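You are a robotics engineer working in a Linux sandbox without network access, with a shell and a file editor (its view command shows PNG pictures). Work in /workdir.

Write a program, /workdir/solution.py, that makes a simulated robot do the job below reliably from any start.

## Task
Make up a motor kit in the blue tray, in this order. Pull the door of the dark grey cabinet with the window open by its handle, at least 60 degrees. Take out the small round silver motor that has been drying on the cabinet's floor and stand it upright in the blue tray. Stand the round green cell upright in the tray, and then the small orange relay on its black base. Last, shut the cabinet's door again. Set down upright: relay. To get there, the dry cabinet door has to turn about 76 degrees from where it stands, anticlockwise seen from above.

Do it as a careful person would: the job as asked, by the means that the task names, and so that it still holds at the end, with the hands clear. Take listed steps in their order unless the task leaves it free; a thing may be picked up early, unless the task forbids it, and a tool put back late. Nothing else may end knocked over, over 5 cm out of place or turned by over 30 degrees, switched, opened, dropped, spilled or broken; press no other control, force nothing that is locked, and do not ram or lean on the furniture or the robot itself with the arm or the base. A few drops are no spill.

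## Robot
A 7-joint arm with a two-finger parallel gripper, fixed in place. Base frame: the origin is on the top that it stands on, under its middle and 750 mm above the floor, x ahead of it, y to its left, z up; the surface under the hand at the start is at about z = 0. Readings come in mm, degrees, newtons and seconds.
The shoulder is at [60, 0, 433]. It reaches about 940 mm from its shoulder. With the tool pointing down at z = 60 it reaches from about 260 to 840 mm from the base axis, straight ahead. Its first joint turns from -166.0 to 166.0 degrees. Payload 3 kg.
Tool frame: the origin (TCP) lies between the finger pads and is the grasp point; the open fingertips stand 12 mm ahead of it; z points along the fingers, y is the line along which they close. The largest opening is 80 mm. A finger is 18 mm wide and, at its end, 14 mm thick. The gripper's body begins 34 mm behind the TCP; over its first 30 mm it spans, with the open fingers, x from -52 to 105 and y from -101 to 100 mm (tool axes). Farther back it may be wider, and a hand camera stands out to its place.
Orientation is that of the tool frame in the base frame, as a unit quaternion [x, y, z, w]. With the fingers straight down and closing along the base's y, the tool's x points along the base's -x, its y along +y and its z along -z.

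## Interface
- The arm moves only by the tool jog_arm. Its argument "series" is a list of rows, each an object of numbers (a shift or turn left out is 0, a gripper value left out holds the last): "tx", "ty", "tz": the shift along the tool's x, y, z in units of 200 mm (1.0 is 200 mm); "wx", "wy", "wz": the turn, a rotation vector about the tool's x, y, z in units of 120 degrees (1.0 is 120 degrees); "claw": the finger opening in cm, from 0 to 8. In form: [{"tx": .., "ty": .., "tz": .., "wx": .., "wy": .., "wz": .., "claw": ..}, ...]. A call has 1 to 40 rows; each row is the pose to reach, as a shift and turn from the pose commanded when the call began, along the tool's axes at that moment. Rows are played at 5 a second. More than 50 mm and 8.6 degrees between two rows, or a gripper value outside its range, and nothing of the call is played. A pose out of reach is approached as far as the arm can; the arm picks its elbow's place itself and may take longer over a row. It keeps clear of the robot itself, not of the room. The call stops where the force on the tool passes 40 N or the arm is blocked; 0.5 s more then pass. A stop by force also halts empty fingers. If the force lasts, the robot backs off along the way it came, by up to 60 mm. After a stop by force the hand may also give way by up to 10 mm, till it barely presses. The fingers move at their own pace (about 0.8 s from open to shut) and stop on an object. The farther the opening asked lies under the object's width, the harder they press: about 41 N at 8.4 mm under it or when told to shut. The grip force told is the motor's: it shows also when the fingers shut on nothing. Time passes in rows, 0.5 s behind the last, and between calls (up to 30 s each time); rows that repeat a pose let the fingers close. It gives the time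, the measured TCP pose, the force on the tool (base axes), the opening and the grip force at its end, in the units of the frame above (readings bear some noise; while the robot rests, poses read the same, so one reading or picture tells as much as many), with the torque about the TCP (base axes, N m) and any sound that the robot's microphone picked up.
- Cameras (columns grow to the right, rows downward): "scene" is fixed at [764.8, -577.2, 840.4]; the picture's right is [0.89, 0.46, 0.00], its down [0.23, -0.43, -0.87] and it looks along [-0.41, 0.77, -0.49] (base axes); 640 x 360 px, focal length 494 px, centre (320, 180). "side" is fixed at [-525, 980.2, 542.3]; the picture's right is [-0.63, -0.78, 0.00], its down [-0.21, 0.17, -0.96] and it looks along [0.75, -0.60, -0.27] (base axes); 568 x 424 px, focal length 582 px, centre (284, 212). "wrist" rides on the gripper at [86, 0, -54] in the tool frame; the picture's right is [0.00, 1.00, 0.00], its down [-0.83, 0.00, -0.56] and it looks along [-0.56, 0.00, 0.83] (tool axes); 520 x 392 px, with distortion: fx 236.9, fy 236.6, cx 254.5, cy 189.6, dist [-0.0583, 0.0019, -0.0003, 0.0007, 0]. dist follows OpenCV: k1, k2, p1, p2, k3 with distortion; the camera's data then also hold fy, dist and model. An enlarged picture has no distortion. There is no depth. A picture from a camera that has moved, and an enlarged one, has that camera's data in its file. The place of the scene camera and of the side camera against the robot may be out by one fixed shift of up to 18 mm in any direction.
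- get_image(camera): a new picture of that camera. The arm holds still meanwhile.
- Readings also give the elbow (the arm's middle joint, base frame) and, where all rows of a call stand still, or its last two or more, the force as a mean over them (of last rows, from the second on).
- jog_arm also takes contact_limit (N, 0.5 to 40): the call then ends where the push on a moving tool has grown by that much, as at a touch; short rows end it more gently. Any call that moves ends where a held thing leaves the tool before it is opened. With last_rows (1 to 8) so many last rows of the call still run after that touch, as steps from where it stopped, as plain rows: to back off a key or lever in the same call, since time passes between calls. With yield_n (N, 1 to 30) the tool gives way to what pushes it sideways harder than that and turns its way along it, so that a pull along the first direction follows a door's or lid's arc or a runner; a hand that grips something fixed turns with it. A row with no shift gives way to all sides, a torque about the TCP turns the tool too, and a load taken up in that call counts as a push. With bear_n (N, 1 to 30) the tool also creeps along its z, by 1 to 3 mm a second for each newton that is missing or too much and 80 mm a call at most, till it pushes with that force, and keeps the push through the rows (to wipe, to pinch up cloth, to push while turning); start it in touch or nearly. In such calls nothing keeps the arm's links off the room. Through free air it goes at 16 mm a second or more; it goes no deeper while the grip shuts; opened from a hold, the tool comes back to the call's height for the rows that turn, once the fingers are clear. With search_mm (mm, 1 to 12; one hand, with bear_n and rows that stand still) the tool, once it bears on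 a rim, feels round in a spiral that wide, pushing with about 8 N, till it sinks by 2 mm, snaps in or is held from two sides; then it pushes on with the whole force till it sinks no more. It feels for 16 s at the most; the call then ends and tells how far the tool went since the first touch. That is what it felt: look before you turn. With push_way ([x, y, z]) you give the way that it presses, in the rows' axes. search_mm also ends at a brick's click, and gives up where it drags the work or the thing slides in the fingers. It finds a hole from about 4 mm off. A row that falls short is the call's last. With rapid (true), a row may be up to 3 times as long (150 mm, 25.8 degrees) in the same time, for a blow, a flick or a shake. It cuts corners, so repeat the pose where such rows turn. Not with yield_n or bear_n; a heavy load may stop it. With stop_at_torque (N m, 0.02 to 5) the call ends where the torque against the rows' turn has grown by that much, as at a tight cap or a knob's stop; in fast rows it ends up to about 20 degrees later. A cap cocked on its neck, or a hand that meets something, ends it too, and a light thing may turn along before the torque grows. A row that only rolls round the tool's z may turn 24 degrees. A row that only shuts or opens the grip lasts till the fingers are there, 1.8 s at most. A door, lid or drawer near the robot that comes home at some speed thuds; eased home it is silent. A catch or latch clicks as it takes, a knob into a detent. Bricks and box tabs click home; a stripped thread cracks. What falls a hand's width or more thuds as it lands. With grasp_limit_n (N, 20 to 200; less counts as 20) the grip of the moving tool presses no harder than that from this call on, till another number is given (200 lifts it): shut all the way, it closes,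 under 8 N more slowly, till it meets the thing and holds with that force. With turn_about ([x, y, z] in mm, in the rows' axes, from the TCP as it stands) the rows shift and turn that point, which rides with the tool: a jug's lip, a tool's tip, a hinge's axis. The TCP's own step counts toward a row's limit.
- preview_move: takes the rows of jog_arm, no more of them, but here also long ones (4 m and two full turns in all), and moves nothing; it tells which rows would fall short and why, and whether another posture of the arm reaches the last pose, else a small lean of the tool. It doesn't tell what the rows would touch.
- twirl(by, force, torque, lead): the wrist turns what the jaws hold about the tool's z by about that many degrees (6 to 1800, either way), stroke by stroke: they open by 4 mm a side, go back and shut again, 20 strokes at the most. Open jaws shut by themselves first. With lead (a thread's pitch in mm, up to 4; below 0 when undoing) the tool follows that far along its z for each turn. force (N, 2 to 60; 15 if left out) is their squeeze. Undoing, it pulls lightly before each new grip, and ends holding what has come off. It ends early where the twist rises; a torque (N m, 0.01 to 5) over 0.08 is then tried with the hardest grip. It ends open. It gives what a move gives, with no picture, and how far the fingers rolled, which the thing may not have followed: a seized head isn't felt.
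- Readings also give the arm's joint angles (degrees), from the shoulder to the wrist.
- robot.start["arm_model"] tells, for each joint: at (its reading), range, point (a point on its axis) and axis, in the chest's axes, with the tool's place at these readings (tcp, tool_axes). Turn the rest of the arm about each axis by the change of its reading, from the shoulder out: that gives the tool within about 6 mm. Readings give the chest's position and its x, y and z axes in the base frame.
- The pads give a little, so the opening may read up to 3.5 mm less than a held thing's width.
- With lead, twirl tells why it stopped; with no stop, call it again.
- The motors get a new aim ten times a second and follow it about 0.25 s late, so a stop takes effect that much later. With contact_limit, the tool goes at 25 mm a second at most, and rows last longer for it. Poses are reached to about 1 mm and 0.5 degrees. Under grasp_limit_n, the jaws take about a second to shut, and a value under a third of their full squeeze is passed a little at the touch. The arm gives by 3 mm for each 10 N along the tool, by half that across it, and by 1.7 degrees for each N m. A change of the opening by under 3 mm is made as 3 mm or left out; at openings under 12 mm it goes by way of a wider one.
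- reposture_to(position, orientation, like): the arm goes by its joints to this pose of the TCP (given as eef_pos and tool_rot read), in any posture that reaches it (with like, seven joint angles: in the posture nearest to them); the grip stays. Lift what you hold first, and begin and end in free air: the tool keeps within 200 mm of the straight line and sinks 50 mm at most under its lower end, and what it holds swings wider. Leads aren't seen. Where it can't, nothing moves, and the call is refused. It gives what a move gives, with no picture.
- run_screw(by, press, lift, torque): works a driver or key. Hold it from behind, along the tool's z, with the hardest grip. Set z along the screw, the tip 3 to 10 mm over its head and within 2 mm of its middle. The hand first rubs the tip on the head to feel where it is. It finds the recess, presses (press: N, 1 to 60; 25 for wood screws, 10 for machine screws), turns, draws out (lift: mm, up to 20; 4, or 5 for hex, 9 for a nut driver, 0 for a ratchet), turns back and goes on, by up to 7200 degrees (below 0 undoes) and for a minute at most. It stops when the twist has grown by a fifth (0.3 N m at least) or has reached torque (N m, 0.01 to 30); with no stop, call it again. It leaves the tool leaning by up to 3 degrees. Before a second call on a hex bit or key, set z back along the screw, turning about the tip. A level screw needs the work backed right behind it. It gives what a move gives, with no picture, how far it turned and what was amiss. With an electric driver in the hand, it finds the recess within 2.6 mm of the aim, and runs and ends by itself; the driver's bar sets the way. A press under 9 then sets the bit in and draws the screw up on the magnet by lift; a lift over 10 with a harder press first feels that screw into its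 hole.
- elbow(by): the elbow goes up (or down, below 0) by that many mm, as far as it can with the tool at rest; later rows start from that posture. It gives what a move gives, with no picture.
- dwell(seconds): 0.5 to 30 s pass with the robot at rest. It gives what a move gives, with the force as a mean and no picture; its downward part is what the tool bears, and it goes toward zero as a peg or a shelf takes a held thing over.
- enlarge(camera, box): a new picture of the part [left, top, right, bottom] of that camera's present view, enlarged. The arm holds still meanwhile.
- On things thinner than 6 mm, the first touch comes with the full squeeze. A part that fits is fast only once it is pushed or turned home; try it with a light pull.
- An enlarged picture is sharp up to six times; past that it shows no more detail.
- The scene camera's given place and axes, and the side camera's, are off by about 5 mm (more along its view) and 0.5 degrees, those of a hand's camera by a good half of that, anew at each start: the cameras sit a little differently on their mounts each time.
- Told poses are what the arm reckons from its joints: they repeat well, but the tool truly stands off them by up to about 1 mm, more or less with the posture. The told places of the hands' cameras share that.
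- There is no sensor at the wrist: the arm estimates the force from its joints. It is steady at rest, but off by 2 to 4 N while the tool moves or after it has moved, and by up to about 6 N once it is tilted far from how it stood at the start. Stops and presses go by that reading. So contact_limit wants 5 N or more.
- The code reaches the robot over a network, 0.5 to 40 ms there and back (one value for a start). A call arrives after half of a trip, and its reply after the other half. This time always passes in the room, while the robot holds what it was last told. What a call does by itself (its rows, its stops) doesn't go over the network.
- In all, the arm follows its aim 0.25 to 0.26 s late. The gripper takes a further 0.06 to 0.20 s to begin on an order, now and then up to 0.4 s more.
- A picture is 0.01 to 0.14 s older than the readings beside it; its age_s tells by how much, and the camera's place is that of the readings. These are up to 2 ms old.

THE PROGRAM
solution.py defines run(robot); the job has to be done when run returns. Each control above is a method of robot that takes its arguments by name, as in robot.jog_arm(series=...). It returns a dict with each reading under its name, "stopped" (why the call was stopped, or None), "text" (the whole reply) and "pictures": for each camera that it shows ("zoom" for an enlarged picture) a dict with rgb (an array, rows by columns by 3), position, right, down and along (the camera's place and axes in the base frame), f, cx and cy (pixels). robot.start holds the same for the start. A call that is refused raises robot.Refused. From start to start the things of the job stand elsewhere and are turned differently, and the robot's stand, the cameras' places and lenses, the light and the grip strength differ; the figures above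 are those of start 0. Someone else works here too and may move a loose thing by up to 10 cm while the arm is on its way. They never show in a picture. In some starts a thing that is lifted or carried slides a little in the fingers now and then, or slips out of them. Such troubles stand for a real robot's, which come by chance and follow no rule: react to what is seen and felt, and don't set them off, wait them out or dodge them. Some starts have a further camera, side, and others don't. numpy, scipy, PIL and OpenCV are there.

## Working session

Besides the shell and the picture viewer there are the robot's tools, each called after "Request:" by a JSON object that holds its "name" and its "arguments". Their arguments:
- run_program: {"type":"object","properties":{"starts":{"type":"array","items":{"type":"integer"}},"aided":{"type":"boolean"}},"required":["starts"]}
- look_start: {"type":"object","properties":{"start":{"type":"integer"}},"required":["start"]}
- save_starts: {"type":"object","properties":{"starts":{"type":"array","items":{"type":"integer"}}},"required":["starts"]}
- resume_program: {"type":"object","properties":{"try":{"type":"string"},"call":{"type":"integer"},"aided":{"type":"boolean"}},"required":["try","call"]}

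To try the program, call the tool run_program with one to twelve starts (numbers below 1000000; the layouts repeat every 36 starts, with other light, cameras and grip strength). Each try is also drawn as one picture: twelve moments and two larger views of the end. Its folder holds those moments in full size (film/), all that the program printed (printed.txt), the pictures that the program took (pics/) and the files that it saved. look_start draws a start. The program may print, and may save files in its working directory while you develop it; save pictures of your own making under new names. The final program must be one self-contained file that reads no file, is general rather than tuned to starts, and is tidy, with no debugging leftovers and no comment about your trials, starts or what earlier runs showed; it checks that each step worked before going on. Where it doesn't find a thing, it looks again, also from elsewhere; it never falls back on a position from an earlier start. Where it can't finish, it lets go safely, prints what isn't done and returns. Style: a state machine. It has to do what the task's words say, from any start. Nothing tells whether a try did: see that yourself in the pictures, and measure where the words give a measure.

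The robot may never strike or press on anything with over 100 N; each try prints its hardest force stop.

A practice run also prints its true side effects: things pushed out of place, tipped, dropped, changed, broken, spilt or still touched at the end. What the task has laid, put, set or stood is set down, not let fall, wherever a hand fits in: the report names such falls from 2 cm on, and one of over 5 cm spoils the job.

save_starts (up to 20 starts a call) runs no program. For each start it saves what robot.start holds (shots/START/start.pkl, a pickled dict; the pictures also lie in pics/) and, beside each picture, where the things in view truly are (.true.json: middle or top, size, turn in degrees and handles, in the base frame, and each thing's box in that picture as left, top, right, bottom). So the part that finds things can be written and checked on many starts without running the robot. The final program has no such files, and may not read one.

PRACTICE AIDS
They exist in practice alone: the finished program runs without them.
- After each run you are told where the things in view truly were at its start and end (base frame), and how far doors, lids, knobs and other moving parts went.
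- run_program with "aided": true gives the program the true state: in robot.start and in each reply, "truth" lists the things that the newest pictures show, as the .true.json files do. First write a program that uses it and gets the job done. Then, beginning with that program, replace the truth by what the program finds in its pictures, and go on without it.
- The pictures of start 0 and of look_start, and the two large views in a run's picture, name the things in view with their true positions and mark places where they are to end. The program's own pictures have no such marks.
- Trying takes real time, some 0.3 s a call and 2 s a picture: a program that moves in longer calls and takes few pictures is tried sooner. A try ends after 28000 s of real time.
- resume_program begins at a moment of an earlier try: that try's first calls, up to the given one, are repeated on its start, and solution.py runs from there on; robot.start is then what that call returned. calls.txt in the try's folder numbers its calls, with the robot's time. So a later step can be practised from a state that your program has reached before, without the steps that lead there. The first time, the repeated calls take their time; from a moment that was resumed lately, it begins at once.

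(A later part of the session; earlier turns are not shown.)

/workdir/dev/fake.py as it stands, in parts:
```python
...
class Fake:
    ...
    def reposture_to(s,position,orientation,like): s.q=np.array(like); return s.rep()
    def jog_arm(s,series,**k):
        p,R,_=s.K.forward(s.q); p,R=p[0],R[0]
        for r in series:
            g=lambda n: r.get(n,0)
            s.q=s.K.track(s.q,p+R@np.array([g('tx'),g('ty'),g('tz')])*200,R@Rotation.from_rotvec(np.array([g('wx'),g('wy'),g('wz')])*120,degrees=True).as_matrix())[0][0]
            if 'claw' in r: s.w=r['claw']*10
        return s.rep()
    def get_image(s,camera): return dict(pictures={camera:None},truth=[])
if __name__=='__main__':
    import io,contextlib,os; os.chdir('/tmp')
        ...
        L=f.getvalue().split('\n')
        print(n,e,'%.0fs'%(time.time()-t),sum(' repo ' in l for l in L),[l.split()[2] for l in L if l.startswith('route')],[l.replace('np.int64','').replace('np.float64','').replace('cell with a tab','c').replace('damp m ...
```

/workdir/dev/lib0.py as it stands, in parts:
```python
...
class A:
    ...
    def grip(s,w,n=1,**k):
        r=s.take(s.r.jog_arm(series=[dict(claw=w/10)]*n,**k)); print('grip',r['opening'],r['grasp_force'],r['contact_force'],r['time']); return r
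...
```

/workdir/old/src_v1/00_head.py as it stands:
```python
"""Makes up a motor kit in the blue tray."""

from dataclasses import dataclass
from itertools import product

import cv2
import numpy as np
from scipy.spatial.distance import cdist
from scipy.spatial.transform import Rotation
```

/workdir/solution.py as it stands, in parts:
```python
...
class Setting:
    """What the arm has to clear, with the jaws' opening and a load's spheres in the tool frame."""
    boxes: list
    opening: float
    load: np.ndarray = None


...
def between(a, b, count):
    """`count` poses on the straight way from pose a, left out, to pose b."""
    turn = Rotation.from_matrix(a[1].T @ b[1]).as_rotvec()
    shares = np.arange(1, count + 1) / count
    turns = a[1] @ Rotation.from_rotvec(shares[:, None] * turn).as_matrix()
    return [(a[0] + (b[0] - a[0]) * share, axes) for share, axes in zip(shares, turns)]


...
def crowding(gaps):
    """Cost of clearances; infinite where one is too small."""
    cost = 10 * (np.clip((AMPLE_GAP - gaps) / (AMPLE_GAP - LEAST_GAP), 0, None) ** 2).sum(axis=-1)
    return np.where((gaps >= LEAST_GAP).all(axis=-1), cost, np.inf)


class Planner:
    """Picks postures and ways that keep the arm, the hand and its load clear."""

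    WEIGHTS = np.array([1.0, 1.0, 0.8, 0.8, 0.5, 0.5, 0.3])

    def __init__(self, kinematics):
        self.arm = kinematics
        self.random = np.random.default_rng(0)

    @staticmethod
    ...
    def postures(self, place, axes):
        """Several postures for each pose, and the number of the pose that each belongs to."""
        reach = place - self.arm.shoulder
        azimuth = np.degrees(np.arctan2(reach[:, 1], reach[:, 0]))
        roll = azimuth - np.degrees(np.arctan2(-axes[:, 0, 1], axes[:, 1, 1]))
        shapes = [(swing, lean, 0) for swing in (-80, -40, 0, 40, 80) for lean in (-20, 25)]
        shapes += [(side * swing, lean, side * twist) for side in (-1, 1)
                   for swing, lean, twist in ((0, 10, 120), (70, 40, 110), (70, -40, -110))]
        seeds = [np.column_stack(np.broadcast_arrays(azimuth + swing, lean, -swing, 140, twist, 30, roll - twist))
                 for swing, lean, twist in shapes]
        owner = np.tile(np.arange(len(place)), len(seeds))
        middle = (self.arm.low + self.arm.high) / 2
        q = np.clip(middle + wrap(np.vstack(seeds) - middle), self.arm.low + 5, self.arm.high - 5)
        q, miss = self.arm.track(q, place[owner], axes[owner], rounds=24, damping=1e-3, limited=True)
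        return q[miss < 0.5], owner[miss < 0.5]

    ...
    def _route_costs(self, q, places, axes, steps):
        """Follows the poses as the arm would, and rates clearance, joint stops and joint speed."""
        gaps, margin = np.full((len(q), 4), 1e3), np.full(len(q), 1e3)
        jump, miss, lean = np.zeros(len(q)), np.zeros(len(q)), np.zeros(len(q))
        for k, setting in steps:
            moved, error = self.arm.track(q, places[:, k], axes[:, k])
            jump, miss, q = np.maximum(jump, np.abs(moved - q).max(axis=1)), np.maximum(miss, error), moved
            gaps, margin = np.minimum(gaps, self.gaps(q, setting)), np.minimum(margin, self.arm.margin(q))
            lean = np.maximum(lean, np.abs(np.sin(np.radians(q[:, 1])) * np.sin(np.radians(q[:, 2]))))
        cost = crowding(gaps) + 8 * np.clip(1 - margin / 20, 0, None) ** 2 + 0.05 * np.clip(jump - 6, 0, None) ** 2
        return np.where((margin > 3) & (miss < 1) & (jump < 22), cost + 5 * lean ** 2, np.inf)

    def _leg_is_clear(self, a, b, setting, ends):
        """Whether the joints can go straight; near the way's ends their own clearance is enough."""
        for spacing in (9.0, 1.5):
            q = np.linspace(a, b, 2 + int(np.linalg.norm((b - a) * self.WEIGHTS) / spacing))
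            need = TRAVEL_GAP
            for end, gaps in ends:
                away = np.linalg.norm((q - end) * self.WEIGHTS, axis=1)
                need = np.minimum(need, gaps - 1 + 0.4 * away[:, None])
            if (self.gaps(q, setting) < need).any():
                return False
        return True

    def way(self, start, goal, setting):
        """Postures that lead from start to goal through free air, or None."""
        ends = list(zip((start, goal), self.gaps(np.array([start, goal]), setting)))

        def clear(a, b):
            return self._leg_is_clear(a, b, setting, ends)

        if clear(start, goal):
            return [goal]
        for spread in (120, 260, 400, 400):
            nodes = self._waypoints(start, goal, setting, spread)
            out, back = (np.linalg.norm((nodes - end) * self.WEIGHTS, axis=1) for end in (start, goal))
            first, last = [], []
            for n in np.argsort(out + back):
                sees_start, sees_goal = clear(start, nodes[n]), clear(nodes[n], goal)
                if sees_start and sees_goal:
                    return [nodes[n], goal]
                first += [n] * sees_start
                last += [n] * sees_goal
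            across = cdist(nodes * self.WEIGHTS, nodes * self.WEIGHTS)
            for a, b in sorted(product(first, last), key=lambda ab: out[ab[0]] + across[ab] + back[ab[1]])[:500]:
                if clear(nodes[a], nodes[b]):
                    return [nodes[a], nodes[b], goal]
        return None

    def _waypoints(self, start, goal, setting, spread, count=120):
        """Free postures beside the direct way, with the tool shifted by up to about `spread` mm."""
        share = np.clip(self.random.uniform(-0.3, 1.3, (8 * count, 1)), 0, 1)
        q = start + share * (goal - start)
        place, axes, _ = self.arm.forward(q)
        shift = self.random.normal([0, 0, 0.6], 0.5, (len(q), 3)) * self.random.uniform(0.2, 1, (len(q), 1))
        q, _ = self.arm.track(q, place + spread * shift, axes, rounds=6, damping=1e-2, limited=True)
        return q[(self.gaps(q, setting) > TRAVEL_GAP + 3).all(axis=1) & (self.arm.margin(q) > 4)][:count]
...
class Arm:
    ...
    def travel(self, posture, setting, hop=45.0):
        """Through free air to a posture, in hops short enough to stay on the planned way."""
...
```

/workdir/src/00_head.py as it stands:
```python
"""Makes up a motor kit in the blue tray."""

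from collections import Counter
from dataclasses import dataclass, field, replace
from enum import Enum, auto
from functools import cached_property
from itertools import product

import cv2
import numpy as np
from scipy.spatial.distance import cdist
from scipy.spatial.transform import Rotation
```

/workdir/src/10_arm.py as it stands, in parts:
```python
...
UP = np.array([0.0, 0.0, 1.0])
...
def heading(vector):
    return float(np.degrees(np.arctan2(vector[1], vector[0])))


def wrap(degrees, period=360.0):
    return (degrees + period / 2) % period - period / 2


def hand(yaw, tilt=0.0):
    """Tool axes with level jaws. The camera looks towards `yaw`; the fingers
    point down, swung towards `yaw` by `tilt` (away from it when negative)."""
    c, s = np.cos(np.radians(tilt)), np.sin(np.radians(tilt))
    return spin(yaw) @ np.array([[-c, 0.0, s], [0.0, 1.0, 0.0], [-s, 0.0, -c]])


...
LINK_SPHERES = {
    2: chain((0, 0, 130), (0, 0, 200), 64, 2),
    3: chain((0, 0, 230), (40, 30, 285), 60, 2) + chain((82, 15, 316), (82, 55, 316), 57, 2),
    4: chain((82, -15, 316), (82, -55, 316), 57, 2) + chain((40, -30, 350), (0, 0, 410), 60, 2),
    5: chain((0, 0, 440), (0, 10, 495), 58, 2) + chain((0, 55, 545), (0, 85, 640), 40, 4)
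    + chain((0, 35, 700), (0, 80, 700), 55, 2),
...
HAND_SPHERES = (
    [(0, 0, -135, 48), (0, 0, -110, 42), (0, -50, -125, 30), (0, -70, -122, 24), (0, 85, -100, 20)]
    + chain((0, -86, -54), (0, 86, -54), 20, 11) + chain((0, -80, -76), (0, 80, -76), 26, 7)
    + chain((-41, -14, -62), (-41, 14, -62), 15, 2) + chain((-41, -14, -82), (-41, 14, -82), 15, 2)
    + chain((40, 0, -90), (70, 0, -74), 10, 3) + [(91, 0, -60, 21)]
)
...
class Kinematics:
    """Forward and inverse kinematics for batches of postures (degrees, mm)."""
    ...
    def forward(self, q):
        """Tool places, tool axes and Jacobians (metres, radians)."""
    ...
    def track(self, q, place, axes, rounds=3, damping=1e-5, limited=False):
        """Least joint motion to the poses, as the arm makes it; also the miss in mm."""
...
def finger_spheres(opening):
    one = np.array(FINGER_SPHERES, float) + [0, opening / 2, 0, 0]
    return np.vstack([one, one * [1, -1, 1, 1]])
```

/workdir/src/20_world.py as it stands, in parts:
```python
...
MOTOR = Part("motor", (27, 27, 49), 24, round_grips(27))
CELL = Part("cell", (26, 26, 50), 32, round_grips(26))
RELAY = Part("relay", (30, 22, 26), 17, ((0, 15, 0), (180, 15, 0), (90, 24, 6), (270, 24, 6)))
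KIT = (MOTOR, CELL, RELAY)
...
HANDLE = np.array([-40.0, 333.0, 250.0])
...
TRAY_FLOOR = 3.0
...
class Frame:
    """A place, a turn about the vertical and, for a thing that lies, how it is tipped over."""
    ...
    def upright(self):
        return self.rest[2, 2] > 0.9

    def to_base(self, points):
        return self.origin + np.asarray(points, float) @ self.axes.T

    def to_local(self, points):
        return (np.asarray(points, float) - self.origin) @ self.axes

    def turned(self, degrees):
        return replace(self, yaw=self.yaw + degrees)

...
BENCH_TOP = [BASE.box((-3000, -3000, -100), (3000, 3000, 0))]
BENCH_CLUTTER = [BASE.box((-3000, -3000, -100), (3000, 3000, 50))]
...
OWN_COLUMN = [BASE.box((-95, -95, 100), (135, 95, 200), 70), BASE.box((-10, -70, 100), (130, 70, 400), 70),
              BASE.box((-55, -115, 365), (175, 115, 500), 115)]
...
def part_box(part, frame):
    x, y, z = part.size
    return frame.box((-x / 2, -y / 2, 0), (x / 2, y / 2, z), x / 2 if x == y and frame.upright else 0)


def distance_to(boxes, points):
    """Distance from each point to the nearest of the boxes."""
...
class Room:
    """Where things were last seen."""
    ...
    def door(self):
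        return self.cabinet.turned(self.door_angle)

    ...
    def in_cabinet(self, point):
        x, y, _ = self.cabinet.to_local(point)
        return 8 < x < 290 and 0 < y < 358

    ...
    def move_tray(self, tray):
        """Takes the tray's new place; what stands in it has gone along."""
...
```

View /workdir/dev/a.png

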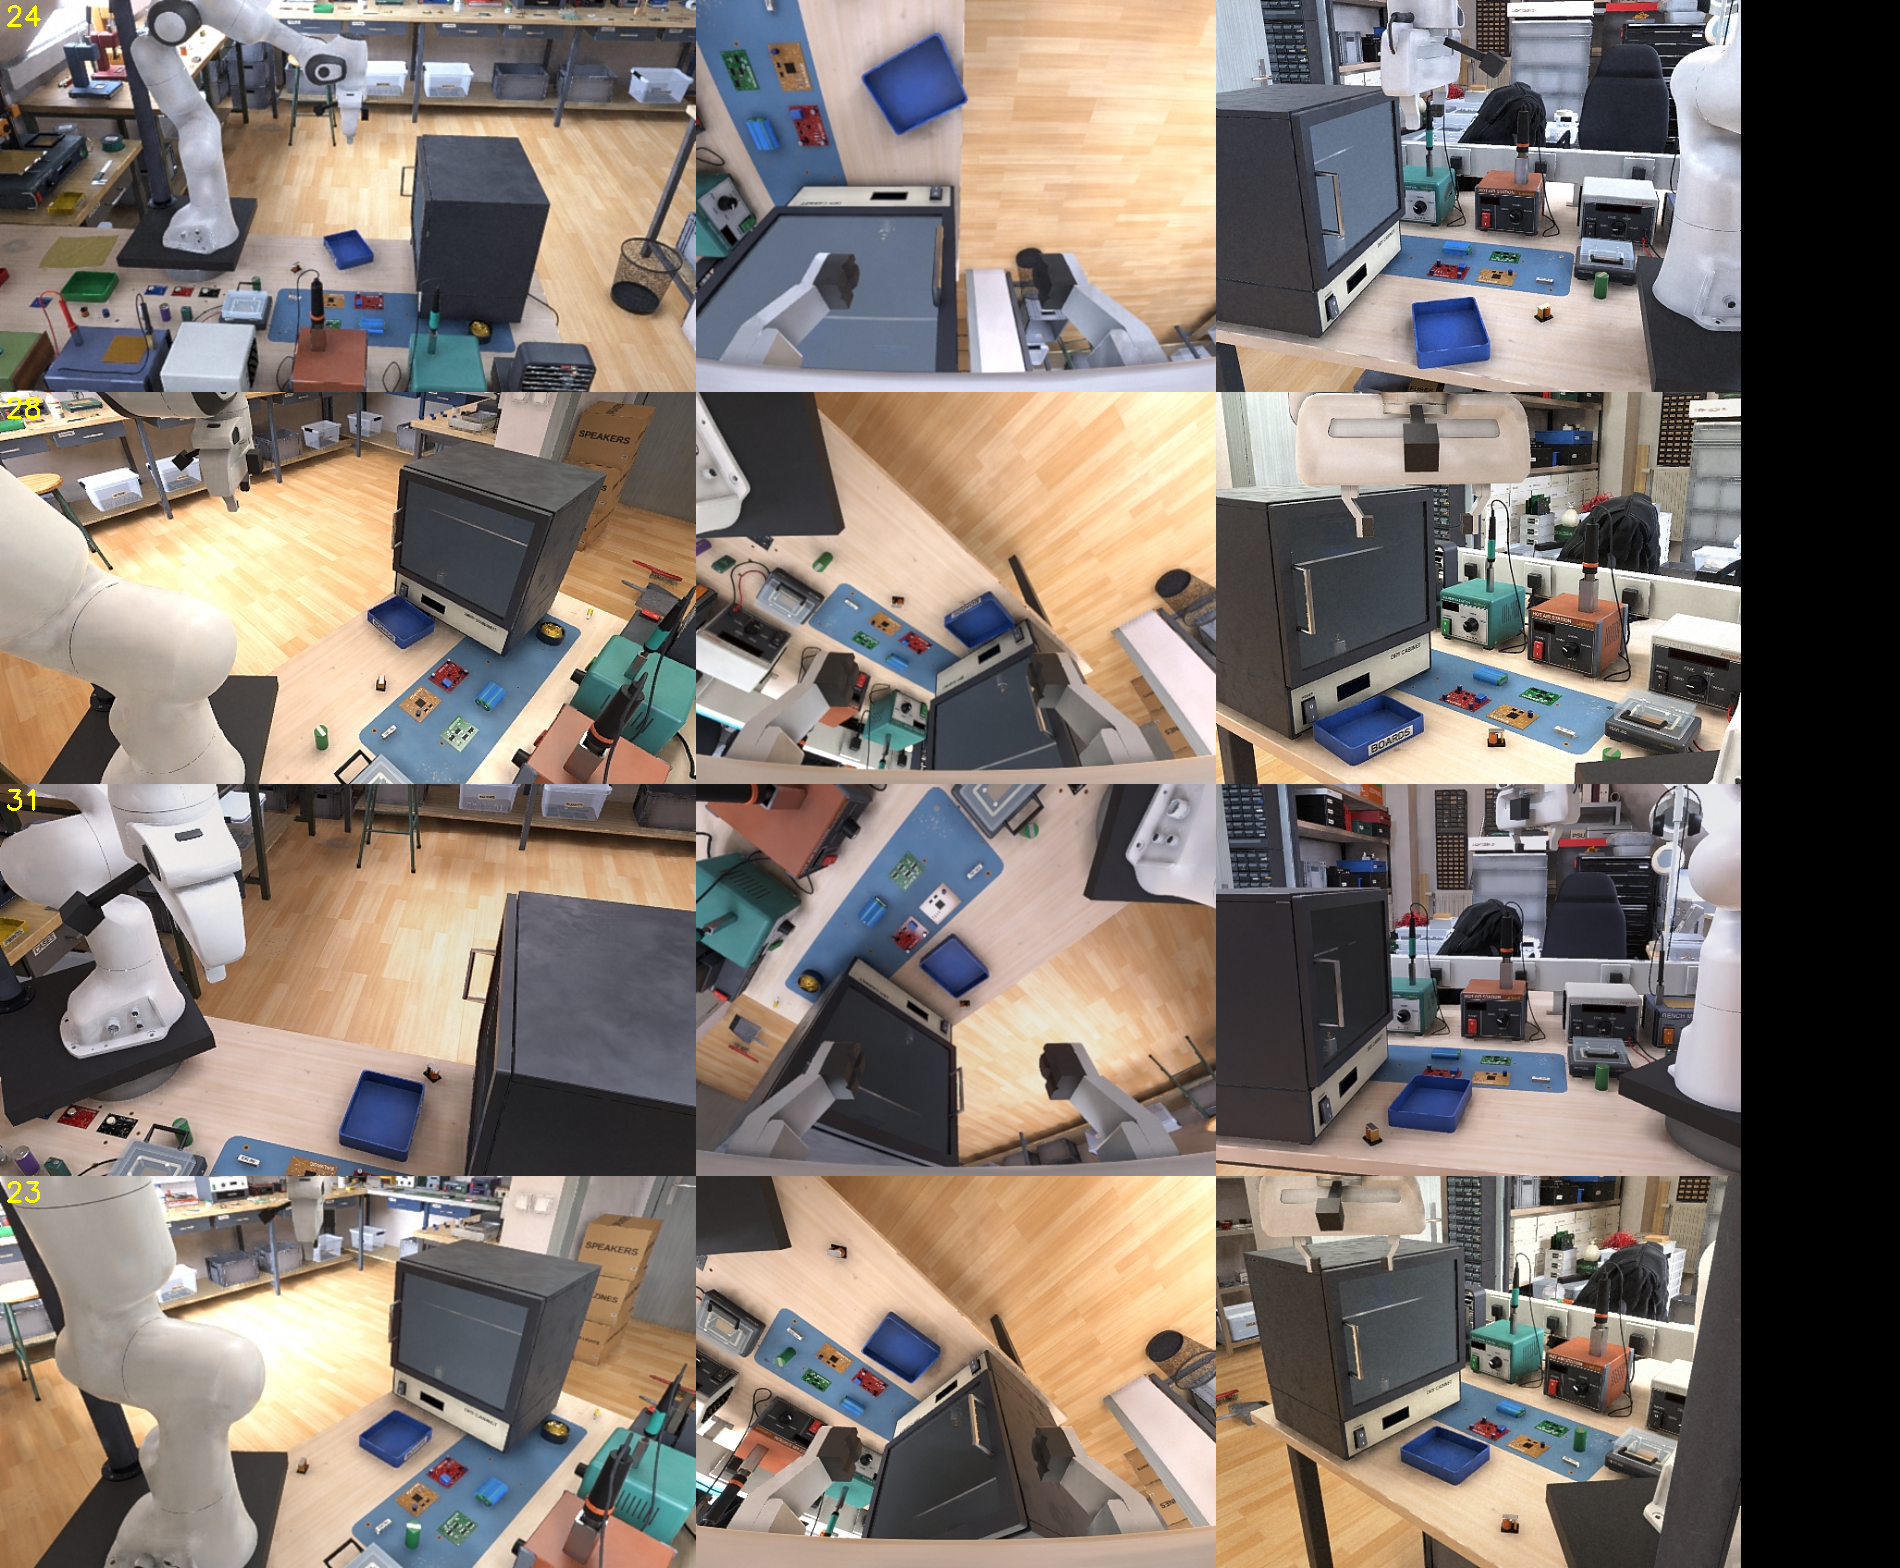

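```bash
cd /workdir && cat > src/30_plan.py <<'EOF'
# --------------------------------------------------------------------------
# Planning
# --------------------------------------------------------------------------

# Clearance of links, hand, fingers and load in mm: the least accepted, enough, and in travel.
LEAST_GAP = np.array([12.0, 4.0, 1.5, 3.0])
AMPLE_GAP = np.array([50.0, 22.0, 9.0, 15.0])
TRAVEL_GAP = np.array([25.0, 15.0, 12.0, 10.0])


@dataclass
class Setting:
    """What the arm has to clear, with the jaws' opening and a load's spheres in the tool frame."""
    boxes: list
    opening: float
    load: np.ndarray = None


@dataclass
class Option:
    """Tool poses to be followed, what they are for, and the posture to begin in once planned."""
    poses: list
    cost: float = 0.0
    choice: object = None
    posture: np.ndarray = None


def between(a, b, count):
    """`count` poses on the straight way from pose a, left out, to pose b."""
    turn = Rotation.from_matrix(a[1].T @ b[1]).as_rotvec()
    shares = np.arange(1, count + 1) / count
    turns = a[1] @ Rotation.from_rotvec(shares[:, None] * turn).as_matrix()
    return [(a[0] + (b[0] - a[0]) * share, axes) for share, axes in zip(shares, turns)]


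def slide(places, axes):
    """Poses with fixed axes through the places, three to each leg."""
    legs = [np.linspace(a, b, 4)[1:] for a, b in zip(places, places[1:])]
    return [(place, axes) for place in np.vstack([places[0], *legs])]


def crowding(gaps):
    """Cost of clearances; infinite where one is too small."""
    cost = 10 * (np.clip((AMPLE_GAP - gaps) / (AMPLE_GAP - LEAST_GAP), 0, None) ** 2).sum(axis=-1)
    return np.where((gaps >= LEAST_GAP).all(axis=-1), cost, np.inf)


def hand_gaps(place, axes, setting):
    """Clearances at tool poses, with the links left out."""
    gaps = np.full((len(place), 4), 1e3)
    groups = (np.array(HAND_SPHERES, float), finger_spheres(setting.opening), setting.load)
    for column, balls in enumerate(groups, 1):
        if balls is not None:
            centres = place[:, None] + balls[:, :3] @ axes.transpose(0, 2, 1)
            gaps[:, column] = (distance_to(setting.boxes + OWN_COLUMN, centres) - balls[:, 3]).min(axis=1)
    return gaps


class Planner:
    """Picks postures and ways that keep the arm, the hand and its load clear."""

    WEIGHTS = np.array([1.0, 1.0, 0.8, 0.8, 0.5, 0.5, 0.3])

    def __init__(self, kinematics):
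        self.arm = kinematics
        self.random = np.random.default_rng(0)

    def gaps(self, q, setting):
        centres, radii, place, axes = self.arm.spheres(q)
        gaps = hand_gaps(place, axes, setting)
        wrist = slice(-len(LINK_SPHERES[6]) - 2, None)
        gaps[:, 0] = np.minimum((distance_to(setting.boxes, centres) - radii).min(axis=1),
                                (distance_to(OWN_COLUMN, centres[:, wrist]) - radii[wrist]).min(axis=1))
        return gaps

    def postures(self, place, axes):
        """Several postures for each pose, and the number of the pose that each belongs to."""
        reach = place - self.arm.shoulder
        azimuth = np.degrees(np.arctan2(reach[:, 1], reach[:, 0]))
        roll = azimuth - np.degrees(np.arctan2(-axes[:, 0, 1], axes[:, 1, 1]))
        shapes = [(swing, lean, 0) for swing in (-80, -40, 0, 40, 80) for lean in (-20, 25)]
        shapes += [(side * swing, lean, side * twist) for side in (-1, 1)
                   for swing, lean, twist in ((0, 10, 120), (70, 40, 110), (70, -40, -110))]
        seeds = [np.column_stack(np.broadcast_arrays(azimuth + swing, lean, -swing, 140, twist, 30, roll - twist))
                 for swing, lean, twist in shapes]
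        owner = np.tile(np.arange(len(place)), len(seeds))
        middle = (self.arm.low + self.arm.high) / 2
        q = np.clip(middle + wrap(np.vstack(seeds) - middle), self.arm.low + 5, self.arm.high - 5)
        q, miss = self.arm.track(q, place[owner], axes[owner], rounds=24, damping=1e-3, limited=True)
        return q[miss < 0.5], owner[miss < 0.5]

    def rank(self, options, settings, current, batch_size=48):
        """The Options that can be followed, with postures, best first. Each step has its Setting."""
        if not options:
            return []
        places = np.array([[pose[0] for pose in option.poses] for option in options])
        axes = np.array([[pose[1] for pose in option.poses] for option in options])
        costs = np.array([option.cost for option in options], float)
        gaps = [hand_gaps(places[:, k], axes[:, k], setting) for k, setting in enumerate(settings)]
        rough = costs + crowding(np.min(gaps, axis=0))
        order = np.argsort(rough)[:np.isfinite(rough).sum()]
        ranked = []
        for first in range(0, len(order), batch_size):
            batch = order[first:first + batch_size]
            if ranked and ranked[0].cost < rough[batch[0]] + 3:
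                break
            start, owner = self.postures(places[batch, 0], axes[batch, 0])
            if len(start):
                owner = batch[owner]
                total = costs[owner] + self._route_costs(start, places[owner], axes[owner], settings)
                total += 0.025 * np.linalg.norm((start - current) * self.WEIGHTS, axis=1)
                ranked += [replace(options[n], cost=cost, posture=q) for n, cost, q in zip(owner, total, start) if cost < np.inf]
                ranked.sort(key=lambda option: option.cost)
        return ranked

    def _route_costs(self, q, places, axes, settings):
        """Follows the poses as the arm would, and rates clearance, joint stops and joint speed."""
        gaps, margin = np.full((len(q), 4), 1e3), np.full(len(q), 1e3)
        jump, miss, lean = np.zeros(len(q)), np.zeros(len(q)), np.zeros(len(q))
        for k, setting in enumerate(settings):
            moved, error = self.arm.track(q, places[:, k], axes[:, k])
            jump, miss, q = np.maximum(jump, np.abs(moved - q).max(axis=1)), np.maximum(miss, error), moved
            gaps, margin = np.minimum(gaps, self.gaps(q, setting)), np.minimum(margin, self.arm.margin(q))
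            lean = np.maximum(lean, np.abs(np.sin(np.radians(q[:, 1])) * np.sin(np.radians(q[:, 2]))))
        cost = crowding(gaps) + 8 * np.clip(1 - margin / 20, 0, None) ** 2 + 0.05 * np.clip(jump - 6, 0, None) ** 2
        return np.where((margin > 2) & (miss < 1) & (jump < 22), cost + 5 * lean ** 2, np.inf)

    def way(self, start, goal, setting):
        """Postures that lead from start to goal through free air, or None."""
        ends = list(zip((start, goal), self.gaps(np.array([start, goal]), setting)))

        def clear(a, b):
            return self._leg_is_clear(a, b, setting, ends)

        if clear(start, goal):
            return [goal]
        for spread in (120, 260, 400):
            nodes = self._waypoints(start, goal, setting, spread)
            out, back = (np.linalg.norm((nodes - end) * self.WEIGHTS, axis=1) for end in (start, goal))
            first, last = [], []
            for n in np.argsort(out + back):
                sees_start, sees_goal = clear(start, nodes[n]), clear(nodes[n], goal)
                if sees_start and sees_goal:
                    return [nodes[n], goal]
                first += [n] * sees_start
                last += [n] * sees_goal
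            across = cdist(nodes * self.WEIGHTS, nodes * self.WEIGHTS)
            for a, b in sorted(product(first, last), key=lambda ab: out[ab[0]] + across[ab] + back[ab[1]])[:400]:
                if clear(nodes[a], nodes[b]):
                    return [nodes[a], nodes[b], goal]
        return None

    def _leg_is_clear(self, a, b, setting, ends):
        """Whether the joints can go straight; near the way's ends their own clearance is enough."""
        for spacing in (9.0, 1.5):
            q = np.linspace(a, b, 2 + int(np.linalg.norm((b - a) * self.WEIGHTS) / spacing))
            need = TRAVEL_GAP
            for end, gaps in ends:
                away = np.linalg.norm((q - end) * self.WEIGHTS, axis=1)
                need = np.minimum(need, gaps - 2 + 0.3 * away[:, None])
            if (self.gaps(q, setting) < need).any():
                return False
        return True

    def _waypoints(self, start, goal, setting, spread, count=120):
        """Free postures beside the direct way, with the tool shifted by up to about `spread` mm."""
        share = np.clip(self.random.uniform(-0.3, 1.3, (8 * count, 1)), 0, 1)
        q = start + share * (goal - start)
        place, axes, _ = self.arm.forward(q)
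        shift = self.random.normal([0, 0, 0.6], 0.5, (len(q), 3)) * self.random.uniform(0.2, 1, (len(q), 1))
        q, _ = self.arm.track(q, place + spread * shift, axes, rounds=6, damping=1e-2, limited=True)
        return q[(self.gaps(q, setting) > TRAVEL_GAP + 3).all(axis=1) & (self.arm.margin(q) > 4)][:count]


EOF
cat > src/35_moves.py <<'EOF'
# --------------------------------------------------------------------------
# The moves of the job, each as Options with their Settings
# --------------------------------------------------------------------------

CAMERA_PLACE = np.array([86.0, 0.0, -54.0])
CAMERA_PITCH = 34.0
HANDLE_OPENING = 32.0
PICK_PLAY, RELEASE_PLAY = 24.0, 14.0
HOVER = 72.0
LEANS = (0, -10, 10, -20, 20, -30, 30, -40, 38, -50, -60, 60, -70, 70, -80, 80)
SLOTS = [np.array([x, y, TRAY_FLOOR]) for x in (-46, -23, 0, 23, 46) for y in (-30, 0, 30)]


@dataclass
class Hold:
    """How a part sits in the hand: `lean` is the hand's tilt when the part is upright."""
    part: Part
    lean: float
    width: float

    def pose_for(self, foot, yaw):
        return foot + self.part.grip_height * UP, hand(yaw, self.lean)

    def spheres(self, sag=0.0):
        heights = np.linspace(12 - sag, self.part.size[2] - 10, 4) - self.part.grip_height
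        centres = (heights[:, None] * UP) @ hand(0, self.lean)
        return np.column_stack([centres, np.full(4, np.hypot(*self.part.size[:2]) / 2 - 2 if self.part is RELAY else 14)])


def views(room, target, yaws, pitches, distances, setting):
    """Poses that show the target in the middle of the wrist picture; earlier values are preferred."""
    options = []
    for (i, yaw), (j, pitch), (k, distance) in product(enumerate(yaws), enumerate(pitches), enumerate(distances)):
        eye = target - distance * hand(yaw, pitch)[:, 2]
        axes = hand(yaw, pitch - CAMERA_PITCH)
        hidden = distance_to(room.boxes()[len(BENCH_TOP):], np.linspace(eye, target, 60)[:-12]).min() < 5
        options.append(Option([(eye - axes @ CAMERA_PLACE, axes)], 0.5 * i + 2 * j + 2 * k + 30 * hidden))
    return options, [setting]


def handle_pose(door, tilt, rise, lead):
    return door.to_base(HANDLE + rise * UP), hand(door.yaw + lead, tilt)


def swings(room, goal):
    """Onto the door's handle, round the hinge to the goal angle, and off again."""
    angles = np.linspace(room.door_angle, goal, 21)
    options = []
    for (tilt, rise), lead in product(((35, 40), (45, 20), (45, 0), (52, -20), (55, 10)), (0, 8, 15, 20, 25)):
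        arc = [handle_pose(room.cabinet.turned(angle), tilt, rise, lead) for angle in angles]
        onto, off = ([(place - back * axes[:, 2], axes) for back in (22, 45)] for place, axes in (arc[0], arc[-1]))
        options.append(Option(onto[::-1] + arc + off, choice=(tilt, rise, lead)))
    steps = np.r_[angles[0], angles[0], angles, goal, goal]
    return options, [Setting(replace(room, door_angle=angle).boxes(), HANDLE_OPENING) for angle in steps]


def picks(room, hold):
    """Onto a part, up a little and away with it."""
    part, frame = hold.part, room.parts[hold.part]
    options = []
    for turn, width, cost in part.grips:
        axes = frame.axes @ hand(turn, hold.lean)
        if width != hold.width or abs(axes[2, 1]) > 0.1 or axes[2, 2] > -0.4:
            continue
        place = frame.to_base(part.grip_height * UP)
        place[2] = max(place[2], frame.origin[2] + (0 if frame.upright else 3))
        lifted = place + 12 * UP
        if room.in_cabinet(place):
            away = lifted - (room.cabinet.to_local(place)[0] + 45) * room.cabinet.axes[:, 0]
        else:
            away = lifted + 30 * UP - 30 * axes[:, 2]
        options.append(Option(slide([place - 70 * axes[:, 2], place, lifted, away], axes), cost + abs(hold.lean) / 6, hold))
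    boxes = room.boxes(without=part)
    return options, [Setting(boxes, hold.width + PICK_PLAY)] * 4 + [Setting(boxes, hold.width)] * 6


def placings(room, hold, spots, costs):
    """Down onto one of the spots, and back with the jaws opened."""
    options = []
    for (foot, cost), yaw in product(zip(spots, costs), range(0, 360, 15)):
        place, axes = hold.pose_for(foot, room.tray.yaw + yaw)
        options.append(Option(slide([place + HOVER * UP, place, place + 25 * UP - 40 * axes[:, 2]], axes), cost, foot))
    boxes = room.boxes(without=hold.part)
    down = Setting(boxes[len(BENCH_TOP):], hold.width, hold.spheres())
    return options, [down] * 4 + [Setting(boxes, hold.width + RELEASE_PLAY)] * 3


def tray_placings(room, hold):
    """Placings in the tray, weighed by how little room they leave for the relay's low grip."""
    spots = room.tray.to_base(SLOTS)
    costs = np.zeros(len(spots))
    if hold.part is not RELAY:
        low = Hold(RELAY, 0, RELAY.grips[0][1])
        poses = [low.pose_for(foot, room.tray.yaw + yaw) for foot in spots for yaw in range(0, 360, 15)]
        place, axes = (np.array(column) for column in zip(*poses))
        setting = Setting(room.boxes(without=hold.part)[len(BENCH_TOP):], low.width + RELEASE_PLAY, low.spheres())
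        gaps = hand_gaps(place, axes, setting)
        for n, foot in enumerate(spots):
            taken = hand_gaps(place, axes, replace(setting, boxes=[part_box(hold.part, Frame(foot))]))
            costs[n] = -4 * np.log(1e-4 + np.exp(-crowding(np.minimum(gaps, taken)) / 3).sum())
    return placings(room, hold, spots, costs - costs.min())


EOF
cat > src/40_robot.py <<'EOF'
# --------------------------------------------------------------------------
# Driving the robot
# --------------------------------------------------------------------------

class Setback(Exception):
    """A step did not work out."""


class Arm:
    """The robot's controls, in poses of the base frame."""

    def __init__(self, robot):
        self.robot = robot
        self.kinematics = Kinematics(robot.start)
        self.planner = Planner(self.kinematics)
        self._note(robot.start)

    def _note(self, reply):
        self.place = np.array(reply["eef_pos"], float)
        self.axes = Rotation.from_quat(reply["tool_rot"]).as_matrix()
        self.joints = np.array(reply["joint angles"], float)
        self.force = np.array(reply["contact_force"], float)
        self.opening = reply["opening"]
        self.stopped = reply["stopped"]
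        self.text = reply["text"]

    @property
    def pose(self):
        return self.place, self.axes

    def follow(self, poses, origin=None, **options):
        """Plays poses as rows, counted from `origin` or else the measured pose. False if stopped."""
        place, axes = origin or self.pose
        rows = []
        for goal_place, goal_axes in poses:
            shift = axes.T @ (goal_place - place) / 200
            turn = Rotation.from_matrix(axes.T @ goal_axes).as_rotvec(degrees=True) / 120
            rows.append(dict(zip(("tx", "ty", "tz", "wx", "wy", "wz"), map(float, (*shift, *turn)))))
        self._note(self.robot.jog_arm(series=rows, **options))
        return not self.stopped

    def line(self, place, axes=None, step=12.0, **options):
        """Straight to a pose, at most `step` mm to a row. False if stopped."""
        axes = self.axes if axes is None else axes
        turn = np.degrees(Rotation.from_matrix(self.axes.T @ axes).magnitude())
        count = int(np.clip(np.ceil(max(np.linalg.norm(place - self.place) / step, turn / 6)), 1, 39))
        return self.follow(between(self.pose, (place, axes), count) + [(place, axes)], **options)

    def jaws(self, opening, **options):
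        self._note(self.robot.jog_arm(series=[{"claw": float(opening) / 10}] * 2, **options))

    def rank(self, options, settings):
        return self.planner.rank(options, settings, self.joints)

    def begin(self, ranked, setting):
        """Travels to the beginning of the first of the ranked Options that has a free way, and returns it."""
        tried = []
        for option in ranked:
            if len(tried) < 4 and all(np.abs(option.posture - q).max() > 25 for q in tried):
                tried.append(option.posture)
                way = self.planner.way(self.joints, option.posture, setting)
                if way:
                    self._travel(way)
                    return option
        raise Setback("there is no free way for the arm" if ranked else "the arm has no room there")

    def _travel(self, way, hop=45.0):
        """Through the postures, in hops short enough to stay on the planned way."""
        for corner in way:
            count = int(np.ceil(np.linalg.norm((corner - self.joints) * Planner.WEIGHTS) / hop + 1e-6))
            for q in np.linspace(self.joints, corner, count + 1)[1:]:
                place, axes, _ = self.kinematics.forward(q)
                self._note(self.robot.reposture_to(position=place[0].tolist(), like=q.tolist(),
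                                                   orientation=Rotation.from_matrix(axes[0]).as_quat().tolist()))
                if self.stopped:
                    raise Setback(f"the arm was stopped on its way ({self.stopped})")


EOF
cat > src/60_job.py <<'EOF'
# --------------------------------------------------------------------------
# The job
# --------------------------------------------------------------------------

class State(Enum):
    FIND_CABINET = auto()
    SURVEY = auto()
    OPEN_DOOR = auto()
    LOCATE = auto()
    PICK = auto()
    PLACE = auto()
    CHECK_KIT = auto()
    SHUT_DOOR = auto()
    STAND_CLEAR = auto()
    GIVE_UP = auto()
    END = auto()


DOOR_ANGLES = (76, 84, 68, 88, 64)
# Bench places to look at, in the cabinet's frame, and from how far.
VANTAGES = (((-270, 150, 0), 420), ((-150, 220, 0), 300), ((-400, 200, 0), 300), ((-250, 0, 0), 300))


class Job:
    """Each state has a method of its name that does one step and returns the next state."""

    def __init__(self, robot):
        self.robot = robot
        self.arm = Arm(robot)
        self.room = Room()
        self.hold = None
        self.part = KIT[0]

    def run(self):
        state = State.FIND_CABINET
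        while state is not State.END:
            print('STATE', state.name, self.part.name)
            state = getattr(self, state.name.lower())()

    # ---- states ----

    def find_cabinet(self):
        self.room.cabinet = locate_cabinet([Picture(data) for data in self.robot.start["pictures"].values()])
        self.room.cabinet = measure_cabinet(self.view_cabinet(), self.room.cabinet)
        return State.SURVEY

    def survey(self):
        for target, distance in VANTAGES:
            self.take_in(self.view_bench(self.room.cabinet.to_base(target), distance))
            if self.room.tray and CELL in self.room.parts and RELAY in self.room.parts:
                break
        return State.OPEN_DOOR

    def open_door(self):
        self.swing_door(self.best_door_angle([part for part in KIT if part in self.room.parts]))
        return State.LOCATE

    def locate(self):
        room, part = self.room, self.part
        if part is MOTOR and part not in room.parts:
            picture = self.view_shelf()
        else:
            picture = self.view_close(room.parts[part].origin + 10 * UP)
        room.parts[part] = find_part(picture, room, part)
        return State.PICK

    def pick(self):
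        arm, room, part = self.arm, self.room, self.part
        ranked = self.plan_transfer(part)
        if not ranked:
            raise Setback(f"the {part.name} is out of reach")
        hold = ranked[0].choice
        arm.jaws(hold.width + PICK_PLAY)
        option = arm.begin(ranked, self.travel_setting())
        print('PICK', part.name, hold.lean, hold.width, 'cost %.1f' % option.cost)
        seen = find_part(self.picture('pre'), room, part)
        shift = seen.origin - room.parts[part].origin
        room.parts[part] = seen
        if np.linalg.norm(shift) > 8:
            print('MOVED', shift)
            return State.PICK
        grasp, lifted, away = ((place + shift, axes) for place, axes in option.poses[3::3])
        if not arm.line(*grasp, contact_limit=12):
            raise Setback("touched")
        arm.jaws(0)
        if abs(arm.opening - hold.width) > 4:
            raise Setback("missed")
        self.hold = hold
        self.picture('gripped')
        arm.line(*lifted, step=6)
        arm.line(*away)
        self.picture('held')
        return State.PLACE

    def place(self):
        arm, room, hold = self.arm, self.room, self.hold
        option = arm.begin(arm.rank(*tray_placings(room, hold)), self.travel_setting())
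        print('PLACE', room.tray.to_local(option.choice), 'cost %.1f' % option.cost)
        before = room.tray
        room.move_tray(find_tray(self.picture('over'), room) or room.tray)
        shift = room.tray.to_base(before.to_local(option.choice)) - option.choice
        if np.linalg.norm(shift) > 6:
            print('TRAY MOVED', shift)
            return State.PLACE
        (place, axes), away = ((place + shift, axes) for place, axes in option.poses[3::3])
        arm.line(place + 22 * UP, axes)
        arm.line(place - 7 * UP, axes, step=1.5, contact_limit=6)
        print('CONTACT at', arm.place - place)
        self.picture('down')
        arm.jaws(hold.width + RELEASE_PLAY)
        self.hold = None
        room.parts[hold.part] = Frame(option.choice + shift)
        arm.line(*away)
        room.parts[hold.part] = find_part(self.picture('placed'), room, hold.part) or room.parts[hold.part]
        if hold.part is KIT[-1]:
            return State.CHECK_KIT
        self.part = KIT[KIT.index(hold.part) + 1]
        return State.LOCATE

    def check_kit(self):
        self.view_close(self.room.tray.to_base(20 * UP))
        return State.SHUT_DOOR

    def shut_door(self):
        self.swing_door(-0.3)
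        return State.STAND_CLEAR

    def stand_clear(self):
        self.view_cabinet()
        return State.END

    # ---- looking ----

    def picture(self, tag=''):
        return Picture(self.robot.look(tag + ' ' + self.part.name))

    def travel_setting(self):
        hold = self.hold
        boxes = self.room.boxes(without=hold and hold.part) + BENCH_CLUTTER
        return Setting(boxes, self.arm.opening, hold and hold.spheres(sag=10))

    def view(self, target, yaws, pitches, distances, tag):
        setting = self.travel_setting()
        option = self.arm.begin(self.arm.rank(*views(self.room, target, yaws, pitches, distances, setting)), setting)
        print('VIEW', tag, 'cost %.1f' % option.cost)
        return self.picture(tag)

    def view_cabinet(self):
        cabinet = self.room.cabinet
        return self.view(cabinet.to_base((0, 200, 120)), cabinet.yaw + np.array([0, 15, -15, 30, -30]), (62, 52, 42), (330, 380, 280), 'cabinet')

    def view_shelf(self):
        cabinet = self.room.cabinet
        return self.view(cabinet.to_base((50, 200, 125)), cabinet.yaw + np.array([0, -15, 15]), (55, 45, 65), (220, 260), 'shelf')

    def view_bench(self, target, distance):
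        yaws = self.room.cabinet.yaw + np.array([90, -90, 70, -70, 45, -45, 0])
        return self.view(target, yaws, (10, 20, 35), (distance, distance - 40, distance + 60), 'survey')

    def view_close(self, target):
        yaws = heading(target) + np.array([0, 30, -30, 60, -60, 90, -90, 120, -120, 150, -150])
        return self.view(target, yaws, (25, 10, 40, 55), (220, 270, 330), 'close')

    def take_in(self, picture):
        room = self.room
        room.tray = find_tray(picture, room) or room.tray
        for part in (CELL, RELAY):
            seen = find_part(picture, room, part)
            if seen:
                room.parts[part] = seen

    # ---- planning ----

    def plan_transfer(self, part, room=None):
        """Picks, best first, with the hold that suits both the picking and the placing."""
        room = room or self.room
        best, lowest = [], np.inf
        for lean, width in product(LEANS, sorted({grip[1] for grip in part.grips})):
            if abs(lean) / 6 + 3 > lowest:
                break
            hold = Hold(part, lean, width)
            ranked = self.arm.rank(*picks(room, hold))
            if ranked and ranked[0].cost + 2 < lowest:
                placing = self.arm.planner.rank(*tray_placings(room, hold), ranked[0].posture)
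                if placing and ranked[0].cost + placing[0].cost < lowest:
                    best, lowest = ranked, ranked[0].cost + placing[0].cost
        self.lowest = lowest
        return best

    def best_door_angle(self, parts):
        costs = {}
        for angle in DOOR_ANGLES:
            room = replace(self.room, door_angle=angle)
            each = []
            for part in parts:
                self.plan_transfer(part, room)
                each.append(min(self.lowest, 100))
            swing = self.arm.rank(*swings(self.room, angle))
            costs[angle] = sum(each) + (swing[0].cost if swing else 1e3) + abs(angle - DOOR_ANGLES[0]) / 3
            print('DOOR', angle, np.array(each), swing and '%.1f' % swing[0].cost)
            if max(each) < 18 and swing:
                break
        return min(costs, key=costs.get)

    # ---- the door ----

    def swing_door(self, goal):
        arm, room = self.arm, self.room
        arm.jaws(HANDLE_OPENING)
        option = arm.begin(arm.rank(*swings(room, goal)), self.travel_setting())
        print('SWING', option.choice, 'cost %.1f' % option.cost)
        self.picture('handle')
        arm.line(*option.poses[2], contact_limit=12)
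        arm.jaws(0)
        angles = np.linspace(room.door_angle, goal, 41)
        arc = [handle_pose(room.cabinet.turned(angle), *option.choice) for angle in angles]
        for k in range(0, 40, 8):
            arm.follow(arc[k + 1:k + 9], origin=arc[k])
        room.door_angle = goal
        arm.jaws(HANDLE_OPENING)
        arm.line(*option.poses[-1])
        self.picture('handle_after')


EOF
cat > dev/truth_eyes.py <<'EOF'
class Picture:
    def __init__(s,d): s.d=d; s.T=d.get('truth') or SPY.truth
def locate_cabinet(pics):
    T=SPY.truth; return Frame(np.array(T['dry cabinet door']['pivot'])*[1,1,0],wrap(T['damp motor']['yaw']+180))
def measure_cabinet(p,g): return g
NAMES={'motor':'damp motor','cell':'cell with a tab','relay':'open relay'}
def find_tray(p,room):
    t=p.T.get('blue board tray'); return t and Frame(np.array(t['centre'])*[1,1,0],t['yaw'])
def find_part(p,room,part):
    t=p.T.get(NAMES[part.name]); return t and Frame(np.array([*t['centre'][:2],t['foot_top_z'][0]],float),t['yaw'])
EOF
cat > dev/spy.py <<'EOF'
import pickle,time
np.set_printoptions(suppress=True,linewidth=200,precision=1)
class Spy:
    def __init__(s,r): s.r=r; s.start=r.start; s.Refused=r.Refused; s.n=0; s.truth={}; s.data=[]; s.upd(r.start); s.last=r.start
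    def upd(s,r):
        for t in r.get('truth',[]):
            if 'top' not in t:
                o=s.truth.get(t['name'])
                if o and 'tilt' in t and (o['centre']!=t['centre'] or o['tilt']!=t['tilt']): print('   truth',t['name'],t['centre'],'yaw',t['yaw'],'tilt',t['tilt'],t.get('foot_top_z'))
                s.truth[t['name']]=t
    def __getattr__(s,k):
        def f(**a):
            s.n+=1; r=getattr(s.r,k)(**a)
            if 'eef_pos' in r:
                s.last=r
                ex=[l for l in r['text'].split('\n') if l.split(':')[0] not in ('time','eef_pos','tool_rot','contact_force','ft_torque','opening','grasp_force','joint angles','elbow','chest position','chest axes',"joints allow a turn about the tool's z of",'mean force')]
                print(s.n,k[:4],r['time'],np.array(r['eef_pos']),np.array(r['joint angles']).round(),'F',r['contact_force'],'w',r['opening'],r['grasp_force'],r['stopped'] or '',ex or '', ('dq %.1f'%np.abs(np.array(a['like'])-r['joint angles']).max()) if 'like' in a else '')
            s.upd(r)
            return r
        return f
    def look(s,tag,cam='wrist'):
        r=s.get_image(camera=cam); p=r['pictures'][cam] or {}; T={t['name']:t for t in r.get('truth',[]) if 'top' not in t}
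        if p:
            s.data.append(dict(tag=tag,n=s.n,pic=p,seen=T,truth=dict(s.truth),last={k:s.last[k] for k in ('eef_pos','tool_rot','opening','joint angles')}))
            pickle.dump(s.data,open('data.pkl','wb'))
        return dict(p,truth=T)
def run(robot):
    global SPY
    SPY=Spy(robot); Job(SPY).run()
EOF
cat > dev/build_truth.sh <<'EOF'
cd /workdir; cat src/00_head.py src/10_arm.py src/20_world.py src/30_plan.py src/35_moves.py src/40_robot.py dev/truth_eyes.py src/60_job.py dev/spy.py > solution.py
EOF
python3 - <<'EOF'
p='/workdir/dev/fake.py'; s=open(p).read()
i=s.index("        print(n,e,")
s=s[:i]+'''        print(n,e,'%.0fs'%(time.time()-t),sum(' repo ' in l for l in L),' | '.join(l.replace('cost ','') for l in L if l.startswith(('PICK','PLACE','DOOR','SWING'))),'V',[l.split()[-1] for l in L if l.startswith('VIEW')],flush=True)
'''
s=s.replace("""    def get_image(s,camera): return dict(pictures={camera:None},truth=[])""","""    def get_image(s,camera): return dict(pictures={camera:None},truth=[])
    def held(s,n): pass""")
s=s.replace("""            if 'claw' in r: s.w=r['claw']*10""","""            if 'claw' in r:
                if r['claw']>0: s.w=r['claw']*10
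                else: s.w=10 if s.w==32 else s.w-24""")
open(p,'w').write(s)
EOF
sed -i "s/room.parts\[hold.part\] = find_part(self.picture('placed'), room, hold.part) or room.parts\[hold.part\]/self.picture('placed')/" src/60_job.py
sh dev/build_truth.sh; OMP_NUM_THREADS=1 python3 dev/fake.py 1 24
```

```text
1 FAIL missed 9s 11 DOOR 76 [9.1 5.9] 8.9 | SWING (45, 20, 20) 8.9 | PICK motor 30 27 6.6 V ['1.7', '2.2', '1.8']
24 FAIL missed 16s 13 DOOR 76 [100.   7.] 8.9 | DOOR 84 [100.   7.] 9.7 | DOOR 68 [100.   18.2] 8.8 | DOOR 88 [100.   7.] 9.8 | DOOR 64 [100.   26.8] 6.2 | SWING (45, 20, 20) 8.9 | PICK motor 30 27 7.5 V ['1.8', '2.6', '1.7']
```

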